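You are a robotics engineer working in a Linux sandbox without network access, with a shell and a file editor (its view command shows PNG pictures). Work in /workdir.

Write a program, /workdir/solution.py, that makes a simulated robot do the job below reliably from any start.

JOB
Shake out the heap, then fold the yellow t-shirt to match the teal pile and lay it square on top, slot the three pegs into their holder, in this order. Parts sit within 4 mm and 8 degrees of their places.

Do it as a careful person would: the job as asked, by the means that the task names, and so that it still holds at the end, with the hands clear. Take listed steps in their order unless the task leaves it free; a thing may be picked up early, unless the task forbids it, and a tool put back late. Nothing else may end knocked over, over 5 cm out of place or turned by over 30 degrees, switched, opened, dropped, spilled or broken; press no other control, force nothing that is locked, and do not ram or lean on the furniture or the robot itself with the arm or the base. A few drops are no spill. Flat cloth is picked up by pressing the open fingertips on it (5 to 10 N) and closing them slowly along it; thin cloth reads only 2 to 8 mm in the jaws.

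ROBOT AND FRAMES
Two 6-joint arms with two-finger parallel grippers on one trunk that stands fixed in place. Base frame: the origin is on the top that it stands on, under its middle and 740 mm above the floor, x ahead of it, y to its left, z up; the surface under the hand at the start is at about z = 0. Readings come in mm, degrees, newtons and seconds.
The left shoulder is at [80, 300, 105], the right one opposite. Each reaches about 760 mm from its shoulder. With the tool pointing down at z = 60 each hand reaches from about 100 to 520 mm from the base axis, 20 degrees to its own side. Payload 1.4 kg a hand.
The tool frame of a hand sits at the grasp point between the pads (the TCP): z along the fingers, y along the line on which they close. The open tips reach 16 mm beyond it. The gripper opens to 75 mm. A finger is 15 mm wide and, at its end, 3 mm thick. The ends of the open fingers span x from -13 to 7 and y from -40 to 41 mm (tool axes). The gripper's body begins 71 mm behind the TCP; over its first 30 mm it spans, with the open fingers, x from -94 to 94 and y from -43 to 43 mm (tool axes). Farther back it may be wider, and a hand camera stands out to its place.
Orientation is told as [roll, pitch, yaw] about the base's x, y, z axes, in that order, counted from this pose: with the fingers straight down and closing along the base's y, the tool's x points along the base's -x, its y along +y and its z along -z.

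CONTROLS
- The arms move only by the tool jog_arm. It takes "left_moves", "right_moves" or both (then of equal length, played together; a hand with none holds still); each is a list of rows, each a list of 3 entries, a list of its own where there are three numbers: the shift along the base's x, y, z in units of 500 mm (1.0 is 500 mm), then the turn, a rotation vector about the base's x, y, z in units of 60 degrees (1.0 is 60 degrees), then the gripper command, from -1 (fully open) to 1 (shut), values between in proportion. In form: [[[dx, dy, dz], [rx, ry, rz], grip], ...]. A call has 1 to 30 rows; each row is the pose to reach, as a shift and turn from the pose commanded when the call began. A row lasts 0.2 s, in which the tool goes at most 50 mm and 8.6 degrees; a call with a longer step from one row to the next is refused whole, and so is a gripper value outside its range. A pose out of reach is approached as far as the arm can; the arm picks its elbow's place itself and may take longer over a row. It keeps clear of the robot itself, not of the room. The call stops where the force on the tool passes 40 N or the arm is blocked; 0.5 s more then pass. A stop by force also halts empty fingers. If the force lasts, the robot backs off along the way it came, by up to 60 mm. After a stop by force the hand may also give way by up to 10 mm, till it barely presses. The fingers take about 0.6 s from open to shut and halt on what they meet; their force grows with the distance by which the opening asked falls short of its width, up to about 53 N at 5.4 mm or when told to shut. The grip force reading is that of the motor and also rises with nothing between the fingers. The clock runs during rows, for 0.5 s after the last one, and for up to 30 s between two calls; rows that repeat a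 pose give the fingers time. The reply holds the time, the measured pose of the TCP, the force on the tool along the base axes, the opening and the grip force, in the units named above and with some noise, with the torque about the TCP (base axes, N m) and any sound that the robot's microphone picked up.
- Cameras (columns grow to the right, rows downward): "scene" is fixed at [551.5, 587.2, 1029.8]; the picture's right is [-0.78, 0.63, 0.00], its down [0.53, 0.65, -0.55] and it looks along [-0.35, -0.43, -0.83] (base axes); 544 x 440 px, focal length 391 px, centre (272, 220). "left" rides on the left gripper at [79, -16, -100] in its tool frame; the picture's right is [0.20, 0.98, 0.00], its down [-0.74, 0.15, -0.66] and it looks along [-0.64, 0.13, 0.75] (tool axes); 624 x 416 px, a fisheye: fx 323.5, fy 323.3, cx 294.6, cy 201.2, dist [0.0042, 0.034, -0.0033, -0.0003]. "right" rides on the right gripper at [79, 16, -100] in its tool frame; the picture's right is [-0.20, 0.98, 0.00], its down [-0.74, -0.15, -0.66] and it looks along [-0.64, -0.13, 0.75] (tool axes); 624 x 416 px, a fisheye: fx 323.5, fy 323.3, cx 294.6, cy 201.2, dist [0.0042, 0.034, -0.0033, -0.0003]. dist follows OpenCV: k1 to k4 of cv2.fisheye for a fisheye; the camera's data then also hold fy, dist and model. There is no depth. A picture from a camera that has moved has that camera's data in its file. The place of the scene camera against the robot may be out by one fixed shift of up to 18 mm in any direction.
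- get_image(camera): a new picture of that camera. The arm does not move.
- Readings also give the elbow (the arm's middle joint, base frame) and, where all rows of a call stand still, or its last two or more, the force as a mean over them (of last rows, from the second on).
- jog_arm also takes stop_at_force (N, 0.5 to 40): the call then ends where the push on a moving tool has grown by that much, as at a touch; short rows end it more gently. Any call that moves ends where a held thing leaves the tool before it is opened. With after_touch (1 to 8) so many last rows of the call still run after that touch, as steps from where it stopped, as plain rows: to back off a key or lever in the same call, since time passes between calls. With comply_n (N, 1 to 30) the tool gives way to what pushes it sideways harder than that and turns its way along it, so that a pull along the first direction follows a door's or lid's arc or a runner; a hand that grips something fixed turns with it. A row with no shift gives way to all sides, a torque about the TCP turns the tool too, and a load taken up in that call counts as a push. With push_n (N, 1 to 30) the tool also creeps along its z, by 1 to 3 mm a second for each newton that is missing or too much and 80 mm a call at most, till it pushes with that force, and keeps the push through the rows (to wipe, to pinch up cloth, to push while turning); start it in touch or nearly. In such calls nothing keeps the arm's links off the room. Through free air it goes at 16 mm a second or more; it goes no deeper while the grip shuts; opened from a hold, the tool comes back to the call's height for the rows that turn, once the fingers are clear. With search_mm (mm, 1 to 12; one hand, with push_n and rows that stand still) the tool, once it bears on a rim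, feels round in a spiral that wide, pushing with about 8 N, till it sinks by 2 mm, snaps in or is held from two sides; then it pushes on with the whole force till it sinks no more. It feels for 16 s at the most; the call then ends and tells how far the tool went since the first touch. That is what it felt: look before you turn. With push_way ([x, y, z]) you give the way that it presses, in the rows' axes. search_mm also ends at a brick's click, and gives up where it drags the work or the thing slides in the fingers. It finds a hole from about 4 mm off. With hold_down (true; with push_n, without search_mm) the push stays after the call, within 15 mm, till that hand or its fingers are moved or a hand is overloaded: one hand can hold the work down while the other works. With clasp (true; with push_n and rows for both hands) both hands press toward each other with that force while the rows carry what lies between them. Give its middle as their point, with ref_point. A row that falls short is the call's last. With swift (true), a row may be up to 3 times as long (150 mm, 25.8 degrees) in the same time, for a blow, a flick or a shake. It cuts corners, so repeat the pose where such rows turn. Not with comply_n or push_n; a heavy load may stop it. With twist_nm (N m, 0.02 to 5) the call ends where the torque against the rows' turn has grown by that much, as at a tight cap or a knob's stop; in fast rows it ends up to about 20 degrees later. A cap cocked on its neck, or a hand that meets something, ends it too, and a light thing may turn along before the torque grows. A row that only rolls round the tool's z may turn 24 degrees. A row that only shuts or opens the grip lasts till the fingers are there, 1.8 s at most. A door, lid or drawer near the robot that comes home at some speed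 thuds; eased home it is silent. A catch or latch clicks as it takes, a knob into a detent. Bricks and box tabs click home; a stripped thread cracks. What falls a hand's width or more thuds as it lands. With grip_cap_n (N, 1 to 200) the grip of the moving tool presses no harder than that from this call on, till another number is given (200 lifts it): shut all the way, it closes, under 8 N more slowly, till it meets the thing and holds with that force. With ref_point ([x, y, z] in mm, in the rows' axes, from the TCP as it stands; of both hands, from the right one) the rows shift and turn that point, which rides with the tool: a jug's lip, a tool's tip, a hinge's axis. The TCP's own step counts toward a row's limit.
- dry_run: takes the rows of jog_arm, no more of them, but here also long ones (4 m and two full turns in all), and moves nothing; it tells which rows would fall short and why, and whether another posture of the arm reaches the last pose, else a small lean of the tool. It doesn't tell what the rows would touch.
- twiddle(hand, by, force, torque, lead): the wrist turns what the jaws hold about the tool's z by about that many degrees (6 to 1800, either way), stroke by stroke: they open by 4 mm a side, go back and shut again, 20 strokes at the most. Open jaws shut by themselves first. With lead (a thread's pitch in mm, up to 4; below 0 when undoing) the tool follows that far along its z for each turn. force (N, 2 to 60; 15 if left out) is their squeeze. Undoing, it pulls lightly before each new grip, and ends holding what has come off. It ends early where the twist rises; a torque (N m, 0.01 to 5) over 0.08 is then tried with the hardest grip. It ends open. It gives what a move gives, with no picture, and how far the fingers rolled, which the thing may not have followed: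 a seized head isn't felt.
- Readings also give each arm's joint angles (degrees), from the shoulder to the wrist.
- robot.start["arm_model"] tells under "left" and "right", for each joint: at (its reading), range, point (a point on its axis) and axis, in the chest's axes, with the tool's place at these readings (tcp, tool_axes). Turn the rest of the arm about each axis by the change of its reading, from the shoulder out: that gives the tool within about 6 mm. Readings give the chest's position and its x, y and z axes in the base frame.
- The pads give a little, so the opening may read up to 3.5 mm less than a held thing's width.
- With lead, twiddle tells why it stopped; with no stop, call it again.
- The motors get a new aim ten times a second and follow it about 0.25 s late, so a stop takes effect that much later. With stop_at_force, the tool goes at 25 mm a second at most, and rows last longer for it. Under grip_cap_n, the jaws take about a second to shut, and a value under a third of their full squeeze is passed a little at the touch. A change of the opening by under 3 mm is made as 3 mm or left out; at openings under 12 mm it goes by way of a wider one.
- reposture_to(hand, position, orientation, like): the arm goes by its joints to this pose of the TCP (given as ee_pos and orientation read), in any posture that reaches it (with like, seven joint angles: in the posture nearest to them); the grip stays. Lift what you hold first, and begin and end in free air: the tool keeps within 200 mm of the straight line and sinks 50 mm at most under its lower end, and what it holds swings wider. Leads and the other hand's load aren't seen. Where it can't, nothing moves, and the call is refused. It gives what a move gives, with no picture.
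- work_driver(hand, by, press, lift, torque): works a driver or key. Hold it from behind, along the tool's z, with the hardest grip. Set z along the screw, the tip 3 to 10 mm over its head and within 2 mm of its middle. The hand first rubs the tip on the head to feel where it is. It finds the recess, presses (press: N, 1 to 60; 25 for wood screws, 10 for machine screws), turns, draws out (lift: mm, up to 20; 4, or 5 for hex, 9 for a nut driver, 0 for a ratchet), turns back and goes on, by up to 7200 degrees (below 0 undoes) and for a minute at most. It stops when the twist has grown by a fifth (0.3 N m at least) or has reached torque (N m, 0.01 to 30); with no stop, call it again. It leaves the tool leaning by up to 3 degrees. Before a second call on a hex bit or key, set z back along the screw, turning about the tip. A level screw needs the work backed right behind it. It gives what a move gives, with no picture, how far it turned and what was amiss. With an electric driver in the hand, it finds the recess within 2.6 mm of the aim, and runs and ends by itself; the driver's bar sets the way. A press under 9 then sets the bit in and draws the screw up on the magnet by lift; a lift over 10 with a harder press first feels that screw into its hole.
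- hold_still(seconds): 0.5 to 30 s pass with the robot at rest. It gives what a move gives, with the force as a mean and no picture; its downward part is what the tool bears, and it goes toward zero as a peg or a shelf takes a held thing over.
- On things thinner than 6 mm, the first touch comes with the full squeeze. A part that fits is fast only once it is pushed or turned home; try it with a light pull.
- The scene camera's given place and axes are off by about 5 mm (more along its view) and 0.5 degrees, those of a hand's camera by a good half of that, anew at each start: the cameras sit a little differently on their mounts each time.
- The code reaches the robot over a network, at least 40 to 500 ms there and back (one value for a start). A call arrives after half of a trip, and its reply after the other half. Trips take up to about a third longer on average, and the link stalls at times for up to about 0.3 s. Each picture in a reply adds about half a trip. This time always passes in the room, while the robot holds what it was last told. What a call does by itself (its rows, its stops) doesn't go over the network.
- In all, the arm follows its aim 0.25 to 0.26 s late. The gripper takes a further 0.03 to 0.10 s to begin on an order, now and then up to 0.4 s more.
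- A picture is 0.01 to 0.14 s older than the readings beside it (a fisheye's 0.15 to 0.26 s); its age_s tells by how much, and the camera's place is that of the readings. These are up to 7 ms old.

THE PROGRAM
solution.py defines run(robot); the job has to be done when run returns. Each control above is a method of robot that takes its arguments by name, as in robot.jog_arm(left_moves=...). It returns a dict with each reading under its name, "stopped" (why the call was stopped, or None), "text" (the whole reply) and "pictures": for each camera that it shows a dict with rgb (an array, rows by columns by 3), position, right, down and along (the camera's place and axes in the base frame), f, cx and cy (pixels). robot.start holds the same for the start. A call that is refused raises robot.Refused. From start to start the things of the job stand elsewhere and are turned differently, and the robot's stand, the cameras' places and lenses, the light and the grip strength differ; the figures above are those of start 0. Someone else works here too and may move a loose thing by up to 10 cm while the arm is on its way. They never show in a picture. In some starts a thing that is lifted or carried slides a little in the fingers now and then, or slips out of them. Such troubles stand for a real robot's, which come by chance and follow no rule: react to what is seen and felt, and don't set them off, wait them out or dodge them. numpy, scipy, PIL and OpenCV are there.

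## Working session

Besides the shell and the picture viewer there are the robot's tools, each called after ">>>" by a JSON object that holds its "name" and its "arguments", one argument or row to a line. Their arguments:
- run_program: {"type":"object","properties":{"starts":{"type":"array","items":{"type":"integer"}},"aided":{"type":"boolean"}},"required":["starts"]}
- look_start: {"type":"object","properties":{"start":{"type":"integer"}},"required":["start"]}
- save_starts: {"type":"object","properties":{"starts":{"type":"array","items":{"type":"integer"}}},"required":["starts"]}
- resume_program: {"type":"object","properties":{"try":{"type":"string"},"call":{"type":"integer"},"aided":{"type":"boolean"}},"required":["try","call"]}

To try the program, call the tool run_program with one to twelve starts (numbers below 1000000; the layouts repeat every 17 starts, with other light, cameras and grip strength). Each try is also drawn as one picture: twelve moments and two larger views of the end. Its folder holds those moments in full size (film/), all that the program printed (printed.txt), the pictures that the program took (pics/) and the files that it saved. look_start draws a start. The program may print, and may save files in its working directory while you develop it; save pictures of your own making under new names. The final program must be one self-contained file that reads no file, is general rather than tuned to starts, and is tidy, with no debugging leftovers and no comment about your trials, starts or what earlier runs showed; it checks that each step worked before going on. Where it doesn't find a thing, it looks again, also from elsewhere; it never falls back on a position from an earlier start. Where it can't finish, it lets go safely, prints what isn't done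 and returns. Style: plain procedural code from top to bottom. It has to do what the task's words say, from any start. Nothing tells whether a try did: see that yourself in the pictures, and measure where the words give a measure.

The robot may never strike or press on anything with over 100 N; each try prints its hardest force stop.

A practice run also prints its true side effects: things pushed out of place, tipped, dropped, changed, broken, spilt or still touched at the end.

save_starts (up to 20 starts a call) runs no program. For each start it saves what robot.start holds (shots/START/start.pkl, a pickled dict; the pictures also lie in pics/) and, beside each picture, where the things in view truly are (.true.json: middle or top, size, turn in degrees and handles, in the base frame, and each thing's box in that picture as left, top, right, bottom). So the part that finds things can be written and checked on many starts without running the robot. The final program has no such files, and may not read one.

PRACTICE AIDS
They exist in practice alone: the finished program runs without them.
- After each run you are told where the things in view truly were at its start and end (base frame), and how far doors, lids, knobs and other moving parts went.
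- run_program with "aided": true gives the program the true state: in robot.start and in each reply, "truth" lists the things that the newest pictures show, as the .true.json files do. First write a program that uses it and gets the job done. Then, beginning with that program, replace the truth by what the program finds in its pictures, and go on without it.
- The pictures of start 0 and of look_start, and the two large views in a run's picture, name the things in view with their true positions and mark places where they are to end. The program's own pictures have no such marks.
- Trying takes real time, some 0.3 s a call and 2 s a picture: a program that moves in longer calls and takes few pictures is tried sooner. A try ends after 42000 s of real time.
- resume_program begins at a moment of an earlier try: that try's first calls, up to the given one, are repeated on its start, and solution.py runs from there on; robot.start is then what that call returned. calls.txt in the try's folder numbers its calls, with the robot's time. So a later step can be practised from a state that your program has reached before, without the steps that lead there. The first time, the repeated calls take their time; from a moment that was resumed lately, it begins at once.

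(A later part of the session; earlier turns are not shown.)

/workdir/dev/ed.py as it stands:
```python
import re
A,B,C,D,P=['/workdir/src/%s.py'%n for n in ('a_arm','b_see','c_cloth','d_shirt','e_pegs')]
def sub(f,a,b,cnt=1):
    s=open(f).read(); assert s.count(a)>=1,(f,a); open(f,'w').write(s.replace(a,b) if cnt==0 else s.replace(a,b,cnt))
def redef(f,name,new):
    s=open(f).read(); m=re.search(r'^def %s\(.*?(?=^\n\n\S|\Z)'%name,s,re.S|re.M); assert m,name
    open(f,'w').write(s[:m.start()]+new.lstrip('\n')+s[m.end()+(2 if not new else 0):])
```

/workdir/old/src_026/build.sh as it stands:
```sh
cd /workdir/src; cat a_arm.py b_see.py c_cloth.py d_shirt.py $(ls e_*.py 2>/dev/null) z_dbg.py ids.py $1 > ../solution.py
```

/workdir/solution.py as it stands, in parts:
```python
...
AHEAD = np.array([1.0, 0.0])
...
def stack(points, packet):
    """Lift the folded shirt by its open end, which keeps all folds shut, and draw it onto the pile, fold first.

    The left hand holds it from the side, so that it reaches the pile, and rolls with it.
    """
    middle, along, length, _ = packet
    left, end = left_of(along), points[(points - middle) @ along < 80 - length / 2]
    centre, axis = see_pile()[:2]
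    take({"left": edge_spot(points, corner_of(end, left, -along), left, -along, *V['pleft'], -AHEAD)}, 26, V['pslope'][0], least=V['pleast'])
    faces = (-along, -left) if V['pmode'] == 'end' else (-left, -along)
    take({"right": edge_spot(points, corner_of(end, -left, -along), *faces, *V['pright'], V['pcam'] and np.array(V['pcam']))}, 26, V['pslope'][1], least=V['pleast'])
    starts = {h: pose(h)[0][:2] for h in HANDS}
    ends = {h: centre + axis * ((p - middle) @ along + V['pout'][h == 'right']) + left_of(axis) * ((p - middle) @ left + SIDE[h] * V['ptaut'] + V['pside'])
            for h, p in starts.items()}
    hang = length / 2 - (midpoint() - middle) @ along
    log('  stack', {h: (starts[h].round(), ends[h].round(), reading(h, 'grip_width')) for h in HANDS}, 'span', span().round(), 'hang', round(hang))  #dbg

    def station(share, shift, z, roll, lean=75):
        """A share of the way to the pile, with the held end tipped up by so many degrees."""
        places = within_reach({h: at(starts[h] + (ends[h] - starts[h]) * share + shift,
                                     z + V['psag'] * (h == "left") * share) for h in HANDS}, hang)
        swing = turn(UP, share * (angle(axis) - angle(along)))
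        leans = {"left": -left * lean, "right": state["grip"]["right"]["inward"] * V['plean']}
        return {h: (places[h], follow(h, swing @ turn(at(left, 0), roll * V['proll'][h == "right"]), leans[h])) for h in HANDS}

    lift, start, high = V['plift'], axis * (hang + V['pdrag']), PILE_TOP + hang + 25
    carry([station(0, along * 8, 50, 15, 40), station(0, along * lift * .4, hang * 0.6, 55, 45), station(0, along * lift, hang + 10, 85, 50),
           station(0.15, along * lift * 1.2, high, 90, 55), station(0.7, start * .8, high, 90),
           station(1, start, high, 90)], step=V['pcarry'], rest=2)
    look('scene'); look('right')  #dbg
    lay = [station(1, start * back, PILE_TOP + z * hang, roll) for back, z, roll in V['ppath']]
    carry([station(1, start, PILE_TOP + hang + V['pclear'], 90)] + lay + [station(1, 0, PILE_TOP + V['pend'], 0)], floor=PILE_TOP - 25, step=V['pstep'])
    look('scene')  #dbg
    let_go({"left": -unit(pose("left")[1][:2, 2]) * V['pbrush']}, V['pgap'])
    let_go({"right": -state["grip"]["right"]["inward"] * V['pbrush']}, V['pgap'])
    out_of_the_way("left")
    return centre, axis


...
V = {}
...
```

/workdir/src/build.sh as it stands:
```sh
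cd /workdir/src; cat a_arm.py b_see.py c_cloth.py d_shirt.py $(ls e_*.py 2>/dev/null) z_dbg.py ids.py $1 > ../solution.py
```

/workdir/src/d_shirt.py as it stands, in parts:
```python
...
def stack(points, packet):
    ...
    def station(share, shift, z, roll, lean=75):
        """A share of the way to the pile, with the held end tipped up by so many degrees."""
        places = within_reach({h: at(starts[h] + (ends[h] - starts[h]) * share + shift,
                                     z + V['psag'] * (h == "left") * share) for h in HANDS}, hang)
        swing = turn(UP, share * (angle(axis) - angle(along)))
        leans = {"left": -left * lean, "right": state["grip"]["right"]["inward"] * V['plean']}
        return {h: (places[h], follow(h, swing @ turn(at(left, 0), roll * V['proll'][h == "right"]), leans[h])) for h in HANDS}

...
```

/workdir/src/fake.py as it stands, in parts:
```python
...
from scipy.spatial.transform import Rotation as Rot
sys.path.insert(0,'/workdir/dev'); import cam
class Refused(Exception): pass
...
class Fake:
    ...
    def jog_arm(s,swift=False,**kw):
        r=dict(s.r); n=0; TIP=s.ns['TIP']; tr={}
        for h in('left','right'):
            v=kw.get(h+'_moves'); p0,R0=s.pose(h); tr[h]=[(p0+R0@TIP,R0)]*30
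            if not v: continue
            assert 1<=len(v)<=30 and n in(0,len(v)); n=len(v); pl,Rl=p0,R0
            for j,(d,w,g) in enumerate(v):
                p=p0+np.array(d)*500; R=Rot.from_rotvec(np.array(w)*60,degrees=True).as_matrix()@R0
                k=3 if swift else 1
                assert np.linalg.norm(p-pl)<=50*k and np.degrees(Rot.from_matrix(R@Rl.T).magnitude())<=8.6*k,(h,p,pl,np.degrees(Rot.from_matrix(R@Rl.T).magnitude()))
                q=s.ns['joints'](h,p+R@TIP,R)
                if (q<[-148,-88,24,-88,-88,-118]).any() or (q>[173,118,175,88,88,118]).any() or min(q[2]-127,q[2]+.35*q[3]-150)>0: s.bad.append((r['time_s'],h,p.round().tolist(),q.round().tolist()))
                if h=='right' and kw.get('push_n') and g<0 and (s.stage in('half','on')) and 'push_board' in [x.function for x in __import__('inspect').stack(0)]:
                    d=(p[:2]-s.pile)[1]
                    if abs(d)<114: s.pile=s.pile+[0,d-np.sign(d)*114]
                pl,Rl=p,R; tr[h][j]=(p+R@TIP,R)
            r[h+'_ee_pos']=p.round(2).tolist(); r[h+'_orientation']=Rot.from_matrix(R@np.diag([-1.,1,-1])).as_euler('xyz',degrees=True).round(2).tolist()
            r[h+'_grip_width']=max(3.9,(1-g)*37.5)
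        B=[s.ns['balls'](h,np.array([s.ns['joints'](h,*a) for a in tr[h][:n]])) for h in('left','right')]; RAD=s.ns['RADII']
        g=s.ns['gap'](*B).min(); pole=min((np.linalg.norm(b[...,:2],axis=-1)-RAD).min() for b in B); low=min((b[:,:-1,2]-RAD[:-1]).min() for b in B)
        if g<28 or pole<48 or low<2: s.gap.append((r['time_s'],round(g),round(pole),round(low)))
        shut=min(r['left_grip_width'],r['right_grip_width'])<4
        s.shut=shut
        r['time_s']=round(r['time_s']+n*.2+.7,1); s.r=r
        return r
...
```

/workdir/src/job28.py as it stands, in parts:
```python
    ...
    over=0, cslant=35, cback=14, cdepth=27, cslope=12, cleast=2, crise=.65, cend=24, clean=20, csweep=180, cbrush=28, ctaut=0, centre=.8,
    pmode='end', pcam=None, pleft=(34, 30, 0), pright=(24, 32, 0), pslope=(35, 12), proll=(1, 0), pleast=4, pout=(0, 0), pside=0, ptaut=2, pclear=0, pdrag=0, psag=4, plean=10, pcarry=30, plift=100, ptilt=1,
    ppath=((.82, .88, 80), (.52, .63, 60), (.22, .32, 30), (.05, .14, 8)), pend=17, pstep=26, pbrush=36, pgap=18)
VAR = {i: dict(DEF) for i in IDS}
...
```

```bash
cd /workdir; python - <<'E'
import sys; sys.path.insert(0,'/workdir/dev')
from ed import *
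sub(D,"""left, -along, *V['pleft'], -AHEAD)}""","""left, -along, *V['pleft'], np.array(V['pcam']))}""")
sub(D,"""    faces = (-along, -left) if V['pmode'] == 'end' else (-left, -along)
""","")
sub(D,"""*faces, *V['pright'], V['pcam'] and np.array(V['pcam']))}""","""-left, -along, *V['pright'], -AHEAD)}""")
sub(D,"PILE_TOP + z * hang, roll)","PILE_TOP + z * (hang + V['pclear']), roll)")
sub(D,"PILE_TOP + hang + 25","PILE_TOP + hang + 20 + V['pclear']")
sub('src/fake.py',"max(3.9,(1-g)*37.5)","max(4.9 if s.stage=='half' else 3.9,(1-g)*37.5)")
s=open('src/job28.py').read()
s=s.replace("pmode='end', pcam=None, pleft=(34, 30, 0), pright=(24, 32, 0), pslope=(35, 12), proll=(1, 0)","pcam=(-1, 0), pleft=(34, 30, 0), pright=(34, 30, 0), pslope=(35, 25), proll=(0, 0)").replace("pclear=0, pdrag=0, psag=4, plean=10","pclear=-10, pdrag=-20, psag=4, plean=25")
s=s[:s.index('SIDEP =')]+'''L2 = dict(pcam=(1, 1), pleft=(14, 36, 50), pslope=(25, 25), proll=(.5, 0))
for i, d in {
    1: dict(),
    4: dict(L2),
    8: dict(pleft=(24, 32, 20), pright=(24, 32, 20), pdrag=-5),
    13: dict(pslope=(25, 15), plean=15, pclear=0),
    15: dict(over=-6, pdrag=-35),
    16: dict(proll=(.2, .2), pdrag=-10, pclear=-5, ptaut=6),
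    2: dict(pdrag=-30, pclear=-20),
    7: dict(L2, pright=(22, 32, 25)),
    9: dict(taper=0, pleft=(42, 35, 0), pright=(42, 35, 0), pslope=(35, 35), plean=35),
    12: dict(pleft=(28, 26, 0), pright=(28, 26, 0), taper=0),
    14: dict(pdrag=0, over=-6, pbrush=26),
    21: dict(over=6, pleft=(40, 30, 0), pright=(40, 30, 0), pgap=26),
}.items(): VAR[i].update(d)
'''
open('src/job28.py','w').write(s)
E
sh src/build.sh job28.py; sed -i 's/trace=0/trace=1/' solution.py; for s in 2 12 7; do python src/fake.py $s | tail -1; grep "plan stack\|  stack" /tmp/fk/log.txt | cut -c1-260 | sed 's/plan stack.//; s/carry.planned//' | awk 'NR<6 || NR%2==0'; done
```

```text
END 2 298.9 cpu 22 bad [] gap [(80.5, 41, 43, 110), (159.5, 25, 61, 109), (229.7, 23, 99, 60), (234.8, 24, 97, 62), (283.3, 27, 65, 28)]
    take.pinch 0.11 l p[156  90   3] q[-33  17 128  51 -40 -11] x[-0.8  0.4  0.4] z[-0.5 -0.4 -0.7] s0 ex0
    take.pinch 0.09 r p[ 154 -100    3] q[ 34  15 127  54  34  19] x[-0.9 -0.3  0.4] z[-0.5  0.3 -0.8] s0 ex0
    take.pinch 0.08 r p[156 -93   3] q[ 36  13 128  51  33  22] x[-0.9 -0.3  0.4] z[-0.5  0.3 -0.8] s0 ex0
  stack {'left': (array([156.,  63.]), array([ 205., -451.]), 4.9), 'right': (array([157., -62.]), array([ 206., -580.]), 4.9)} span 125.0 hang 192
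     0.02 l p[160  63  28] q[-39   3 131  43 -36 -28] x[-0.9  0.3  0.2] z[-0.3 -0.5 -0.8] s0 ex5 r p[161 -62  28] q[ 43   2 128  46  27  37] x[-1.  -0.2  0.2] z[-0.3  0.4 -0.9] s0 ex2
     0.07 l p[164  63  50] q[-44  -7 130  46 -23 -42] x[-1.   0.1  0.1] z[-0.2 -0.4 -0.9] s0 ex9 r p[165 -62  50] q[ 48  -9 130  46  16  49] x[-1.  -0.   0.1] z[-0.1  0.3 -0.9] s0 ex4
     0.00 l p[196  63 115] q[-34 -20 131  43 -32 -41] x[-1.  0. -0.] z[ 0.  -0.6 -0.8] s0 ex1 r p[197 -62 115] q[ 41 -13 120  55  20  45] x[-1.  0.  0.] z[ 0.   0.4 -0.9] s0 ex0
     0.01 l p[256  63 202] q[-22 -12 112  53 -47 -34] x[-1. -0. -0.] z[ 0.  -0.8 -0.6] s0 ex1 r p[257 -62 202] q[31 -4 94 70 26 36] x[-1.  0. -0.] z[ 0.   0.5 -0.9] s0 ex2
     0.03 l p[283 -15 242] q[-32  -1  97  46 -45 -48] x[-1.  0. -0.] z[-0.  -0.8 -0.6] s0 ex0 r p[ 284 -140  242] q[13 -5 86 83 32 20] x[-1.   0.1 -0.1] z[ 0.1  0.6 -0.8] s0 ex7
     0.17 l p[ 298 -128  243] q[-44  13  86  31 -38 -62] x[-1. -0. -0.] z[ 0.  -0.9 -0.5] s0 ex0 r p[ 298 -254  242] q[ -8 -13  89  83  25   1] x[-0.9  0.1 -0.3] z[ 0.4  0.4 -0.9] s0 ex22
     0.24 l p[ 312 -241  244] q[-52  30  72  14 -35 -74] x[-1. -0. -0.] z[ 0.  -0.9 -0.4] s0 ex1 r p[ 313 -368  242] q[-15  -9  82  83   3 -14] x[-0.9  0.  -0.4] z[ 0.4 -0.1 -0.9] s0 ex23
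     0.27 l p[ 343 -351  245] q[-57  54  48  -7 -29 -87] x[-1.  -0.1 -0. ] z[ 0.1 -1.  -0.1] s0 ex5 r p[ 344 -478  257] q[-22   6  67  83 -14 -26] x[-1.  -0.1 -0.3] z[ 0.3 -0.4 -0.9] s0 ex16
     0.13 l p[ 368 -408  240] q[-63  69  34 -22  -3 -93] x[-0.9 -0.4  0. ] z[ 0.4 -0.9  0.1] s2 ex11 r p[ 367 -533  265] q[-26  16  55  83 -17 -33] x[-1.  -0.1 -0.2] z[ 0.2 -0.5 -0.9] s0 ex5
     0.49 l p[ 367 -409  226] q[-62  71  32 -20  -7 -93] x[-0.9 -0.4  0. ] z[ 0.4 -0.9  0.1] s2 ex21 r p[ 367 -536  250] q[-27  17  56  83 -15 -33] x[-1.  -0.1 -0.2] z[ 0.2 -0.4 -0.9] s0 ex13
     0.33 l p[ 313 -435  184] q[-66  74  33 -22  -7 -92] x[-1.  -0.3  0. ] z[ 0.3 -1.   0.1] s2 ex17 r p[ 314 -564  190] q[-41  15  69  81  -1 -43] x[-1.  -0.  -0.2] z[ 0.2 -0.2 -1. ] s0 ex11
     0.17 l p[ 265 -449  136] q[-70  76  36 -24  -9 -89] x[-1.  -0.2 -0. ] z[ 0.2 -1.   0. ] s1 ex11 r p[ 265 -578  133] q[-51  17  78  80   5 -52] x[-1.  -0.  -0.1] z[ 0.1 -0.  -1. ] s0 ex7
     0.74 l p[ 213 -451   78] q[ -73   76   33   -1  -12 -109] x[-0.9 -0.2  0.4] z[ 0.1 -0.9 -0.3] s3 ex25 r p[ 214 -580   74] q[-60   1 111  54   9 -63] x[-1.  -0.1 -0.2] z[ 0.2 -0.1 -1. ] s1 ex15
    let_go.planned 0.17 l p[ 199 -416   82] q[ -70   66   50   -3  -24 -113] x[-0.9 -0.1  0.5] z[-0.1 -0.9 -0.4] s0 ex14
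    let_go.planned 0.03 r p[ 205 -616   74] q[-60  -4 120  37   1 -63] x[-1.  -0.1 -0.2] z[ 0.2 -0.4 -0.9] s0 ex5
END 12 260.2 cpu 20 bad [] gap [(195.2, 26, 87, 41), (231.9, 26, 141, 19)]
    take.pinch 0.43 l p[131 106   3] q[-38  19 126  58 -36  -3] x[-0.7  0.5  0.4] z[-0.6 -0.3 -0.7] s0 ex0
    take.pinch 0.02 r p[166 -85   3] q[ 39   7 130  45  28  24] x[-0.9 -0.3  0.2] z[-0.3  0.3 -0.9] s0 ex0
    take.pinch 0.02 r p[167 -74   3] q[ 41   5 131  41  27  29] x[-0.9 -0.3  0.2] z[-0.3  0.4 -0.9] s0 ex0
  stack {'left': (array([135.,  82.]), array([ 190., -250.]), 4.9), 'right': (array([162., -49.]), array([ 198., -387.]), 4.9)} span 133.0 hang 204
     0.02 l p[138  82  21] q[-41   9 128  52 -34 -20] x[-0.9  0.4  0.3] z[-0.5 -0.3 -0.8] s0 ex5 r p[165 -48  19] q[ 46   2 129  40  25  36] x[-1.  -0.2  0.1] z[-0.2  0.4 -0.9] s0 ex0
     0.07 l p[141  83  35] q[-46   0 127  54 -23 -36] x[-0.9  0.2  0.3] z[-0.3 -0.2 -0.9] s0 ex10 r p[167 -48  35] q[ 47  -3 130  41  22  39] x[-1.  -0.2  0.1] z[-0.1  0.4 -0.9] s0 ex0
     0.06 l p[159  86  86] q[-49 -16 126  59 -10 -59] x[-1.  -0.1  0. ] z[ 0.  -0.3 -1. ] s0 ex3 r p[186 -44  86] q[ 45  -8 122  49  22  38] x[-1.  -0.2 -0. ] z[-0.1  0.5 -0.9] s0 ex1
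     0.02 l p[204  95 168] q[-29 -28 123  57 -28 -47] x[-1.  -0.2 -0. ] z[ 0.1 -0.6 -0.8] s0 ex2 r p[231 -36 168] q[ 38  -2 100  65  26  33] x[-1.  -0.2 -0. ] z[-0.1  0.5 -0.9] s0 ex2
     0.01 l p[248  77 240] q[-20 -20 110  57 -44 -43] x[-1.  -0.2  0. ] z[ 0.1 -0.8 -0.6] s0 ex0 r p[273 -54 239] q[30  6 75 83 30 26] x[-1.  -0.1 -0. ] z[-0.   0.5 -0.8] s0 ex3
     0.10 l p[281 -12 266] q[-32  -7  99  43 -41 -57] x[-1.  -0.1 -0. ] z[ 0.1 -0.8 -0.5] s0 ex1 r p[ 302 -145  264] q[ 9 -4 81 83 35 14] x[-1.   0.  -0.2] z[ 0.2  0.6 -0.8] s0 ex15
     0.29 l p[ 321 -145  267] q[-44  13  87  19 -37 -70] x[-1.  -0.1 -0. ] z[ 0.1 -0.9 -0.4] s0 ex1 r p[ 335 -280  264] q[-7 -8 78 83 17 -3] x[-0.9  0.1 -0.5] z[ 0.5  0.2 -0.9] s0 ex28
     0.31 l p[ 374 -243  268] q[-47  36  67   2 -39 -81] x[-1.  -0.1  0. ] z[ 0.1 -1.  -0.2] s0 ex1 r p[ 382 -380  264] q[-13   5  65  83   2 -15] x[-0.9 -0.1 -0.4] z[ 0.5 -0.1 -0.9] s0 ex27
     0.24 l p[ 374 -243  248] q[-46  38  64   8 -40 -77] x[-1. -0. -0.] z[ 0.  -1.  -0.3] s0 ex0 r p[ 382 -380  244] q[-12   6  67  83  -1 -15] x[-0.9 -0.1 -0.4] z[ 0.4 -0.1 -0.9] s0 ex23
     0.11 l p[ 314 -246  201] q[-52  31  82   1 -34 -76] x[-1. -0.  0.] z[ 0.  -0.9 -0.3] s0 ex1 r p[ 321 -382  197] q[-18  -1  84  83   5 -19] x[-1.  -0.  -0.2] z[ 0.2  0.  -1. ] s0 ex14
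     0.03 l p[ 258 -248  146] q[-58  28 100 -15 -29 -79] x[-1. -0.  0.] z[ 0.  -0.9 -0.3] s0 ex1 r p[ 266 -385  142] q[-26  -3 100  83  10 -27] x[-1.  -0.  -0.1] z[ 0.1  0.2 -1. ] s0 ex5
     0.00 l p[ 199 -250   81] q[-65  31 113 -33 -22 -82] x[-1. -0.  0.] z[ 0.  -0.9 -0.3] s0 ex1 r p[ 207 -387   77] q[-40   1 115  81  17 -44] x[-1. -0.  0.] z[-0.   0.4 -0.9] s0 ex1
    let_go.planned 0.00 l p[ 192 -215   83] q[-64  25 124 -41 -23 -82] x[-1. -0. -0.] z[ 0.  -1.  -0.3] s0 ex0
    let_go.planned 0.00 r p[ 207 -422   76] q[-46   7 110  82  16 -51] x[-1. -0. -0.] z[-0.   0.4 -0.9] s0 ex0
END 7 282.2 cpu 20 bad [(237.3, 'left', [129.0, 50.0, 90.0], [-85.0, 32.0, 84.0, 93.0, 18.0, -10.0]), (240.4, 'left', [136.0, 63.0, 76.0], [-83.0, 30.0, 90.0, 88.0, 19.0, -9.0]), (244.8, 'right', [160.0, -78.0, 109.0], [35.0, 24.0, 106.0, 90.0, 58.0, -48.0])] gap [(68.9, 49, 43, 111), (146.7, 22, 60, 109), (244.8, -15, 83, 25), (248.9, -13, 83, 25), (250.2, -8, 83, 7), (253.3, 26, 53, 13)]
    take.pinch 0.88 l p[135  91   3] q[-83  30 105  73  18 -11] x[-0.3  0.9  0.4] z[ 0.3  0.5 -0.8] s0 ex0
    take.pinch 21.55 r p[141 -93   3] q[ 32  32 120  69  56 -53] x[-0.5 -0.9 -0.1] z[-0.7  0.5 -0.4] s23 ex0
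    take.pinch 22.08 r p[ 136 -100    3] q[ 31  31 122  68  55 -54] x[-0.5 -0.9 -0.1] z[-0.7  0.5 -0.4] s21 ex0
  stack {'left': (array([162.,  69.]), array([ 209., -424.]), 4.9), 'right': (array([150., -72.]), array([ 191., -568.]), 4.9)} span 141.0 hang 201
     0.05 l p[164  69  17] q[-82  24 106  67  22   3] x[-0.1  0.9  0.3] z[ 0.3  0.3 -0.9] s0 ex2 r p[152 -72  15] q[ 31  27 123  59  60 -31] x[-0.7 -0.7  0. ] z[-0.7  0.6 -0.4] s0 ex8
     0.17 l p[166  69  28] q[-82  12 115  59  19  17] x[0.1 1.  0.2] z[ 0.3  0.1 -0.9] s0 ex4 r p[154 -72  27] q[ 30  19 128  51  57  -9] x[-0.8 -0.6  0.2] z[-0.6  0.6 -0.5] s0 ex19
     0.39 l p[170  69  50] q[-80 -10 130  47  12  46] x[ 0.6  0.8 -0. ] z[ 0.3 -0.2 -0.9] s0 ex6 r p[158 -72  50] q[ 42  -3 128  52  25  47] x[-1.   0.   0.3] z[-0.2  0.3 -0.9] s0 ex28
     0.00 l p[202  69 121] q[-65 -26 127  48  -1  57] x[ 0.6  0.8 -0.3] z[ 0.2 -0.5 -0.9] s0 ex0 r p[190 -72 121] q[ 46 -24 126  54   8  73] x[-0.9  0.4  0. ] z[ 0.2  0.4 -0.9] s0 ex0
     0.01 l p[262  69 211] q[-48 -21 107  57 -12  62] x[ 0.5  0.8 -0.4] z[ 0.2 -0.6 -0.8] s0 ex0 r p[250 -72 211] q[ 34 -17 104  64  15  64] x[-0.9  0.4 -0. ] z[ 0.2  0.5 -0.8] s0 ex1
     0.01 l p[289  -5 262] q[-54  -5  85  59  -8  56] x[ 0.5  0.8 -0.5] z[ 0.3 -0.6 -0.7] s0 ex0 r p[ 276 -146  261] q[ 15 -12  87  83  22  46] x[-0.9  0.5 -0. ] z[ 0.3  0.5 -0.9] s0 ex2
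     0.09 l p[ 309 -116  263] q[-63  14  67  52  -1  50] x[ 0.5  0.7 -0.5] z[ 0.3 -0.6 -0.7] s0 ex1 r p[ 295 -258  261] q[-16 -17  91  83  30  21] x[-0.8  0.5 -0.2] z[ 0.5  0.4 -0.8] s0 ex14
     0.22 l p[ 330 -227  263] q[-69  33  48  42  11  48] x[ 0.5  0.7 -0.5] z[ 0.5 -0.7 -0.5] s0 ex3 r p[ 314 -369  261] q[-33 -10  83  83  26   4] x[-0.7  0.6 -0.4] z[ 0.5  0.2 -0.8] s0 ex24
     0.50 l p[ 365 -336  265] q[-72  51  39  10  18  56] x[ 0.6  0.6 -0.5] z[ 0.6 -0.8 -0.2] s1 ex13 r p[ 348 -478  276] q[-44   6  63  83  23  -5] x[-0.7  0.5 -0.5] z[ 0.6 -0.  -0.8] s0 ex31
     0.29 l p[ 390 -393  255] q[-68  66  33 -18   3  60] x[ 0.8  0.3 -0.5] z[ 0.4 -0.9  0.2] s2 ex17 r p[ 372 -534  279] q[-48  17  51  83  27  -5] x[-0.6  0.6 -0.5] z[ 0.6 -0.  -0.8] s0 ex17
     0.71 l p[ 358 -414  222] q[-71  70  30 -15   6  65] x[ 0.8  0.3 -0.4] z[ 0.4 -0.9  0.1] s3 ex30 r p[ 339 -557  230] q[-43  17  57  83   4 -14] x[-0.8  0.4 -0.4] z[ 0.3 -0.2 -0.9] s0 ex23
     0.40 l p[ 303 -428  174] q[-77  70  35 -14  12  68] x[ 0.8  0.4 -0.4] z[ 0.4 -0.9 -0. ] s2 ex25 r p[ 285 -572  170] q[-51  18  68  83   6 -22] x[-0.9  0.5 -0.2] z[ 0.2 -0.1 -1. ] s0 ex12
     0.44 l p[ 249 -426  115] q[-77  65  39   4  -3  60] x[ 0.8  0.3 -0.5] z[ 0.2 -0.9 -0.3] s1 ex33 r p[ 231 -569  111] q[-61  14  87  75  12 -32] x[-0.9  0.5 -0.2] z[ 0.2  0.  -1. ] s0 ex9
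     0.83 l p[ 209 -424   71] q[-77  66  40   7 -14  49] x[ 0.7  0.3 -0.7] z[-0.  -0.9 -0.4] s1 ex49 r p[ 191 -568   67] q[-68  21  90  77  15 -41] x[-0.9  0.5 -0.1] z[ 0.2  0.2 -1. ] s0 ex3
    let_go.planned 0.07 l p[ 211 -377  136] q[-73  47  66  -3 -25  53] x[ 0.7  0.1 -0.7] z[-0.2 -0.9 -0.3] s0 ex10
    let_go.planned 0.07 r p[ 171 -610  130] q[-73  19  77  83  14 -44] x[-0.9  0.5 -0.2] z[ 0.2  0.1 -1. ] s0 ex7
```

```bash
cd /workdir; python - <<'E'
import sys; sys.path.insert(0,'/workdir/dev')
from ed import *
sub(D,"""roll * V['proll'][h == "right"])""","""V['pitch0'] + roll * V['proll'][h == "right"])""")
s=open('src/job28.py').read()
s=s.replace("pcam=(-1, 0),","pcam=(-1, 0), pitch0=20,")
s=s[:s.index('L2 =')]+'''for i, d in {
    1: dict(),
    4: dict(pslope=(15, 15), plean=15),
    8: dict(pleft=(26, 32, 12), pright=(26, 32, 12), pdrag=-5),
    13: dict(pslope=(25, 15), plean=15, pclear=0),
    15: dict(over=-6, pdrag=-35),
    16: dict(proll=(.2, .2), pdrag=-10, pclear=-5, ptaut=6),
    2: dict(pdrag=-30, pclear=-20),
    7: dict(pitch0=0, over=-6),
    9: dict(taper=0, pleft=(42, 35, 0), pright=(42, 35, 0), pslope=(35, 35), plean=35),
    12: dict(pleft=(28, 26, 0), pright=(28, 26, 0), taper=0),
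    14: dict(pdrag=0, over=-6, pbrush=26),
    21: dict(over=6, pleft=(40, 30, 0), pright=(40, 30, 0), pgap=26),
}.items(): VAR[i].update(d)
'''
open('src/job28.py','w').write(s)
E
sh src/build.sh job28.py; (python src/fake.py 8 14 16 | grep -v calib)
```

```text
END 8 262.6 cpu 18 bad [] gap []
END 14 277.3 cpu 21 bad [(163.8, 'left', [422.0, 112.0, 101.0], [-27.0, 44.0, 49.0, 88.0, 7.0, -34.0]), (177.0, 'left', [168.0, -127.0, 72.0], [-80.0, 48.0, 47.0, 89.0, 24.0, -81.0])] gap [(166.1, 23, 109, 59), (168.0, 20, 135, 163)]
END 16 248.8 cpu 16 bad [] gap [(179.6, 27, 109, 67)]
```

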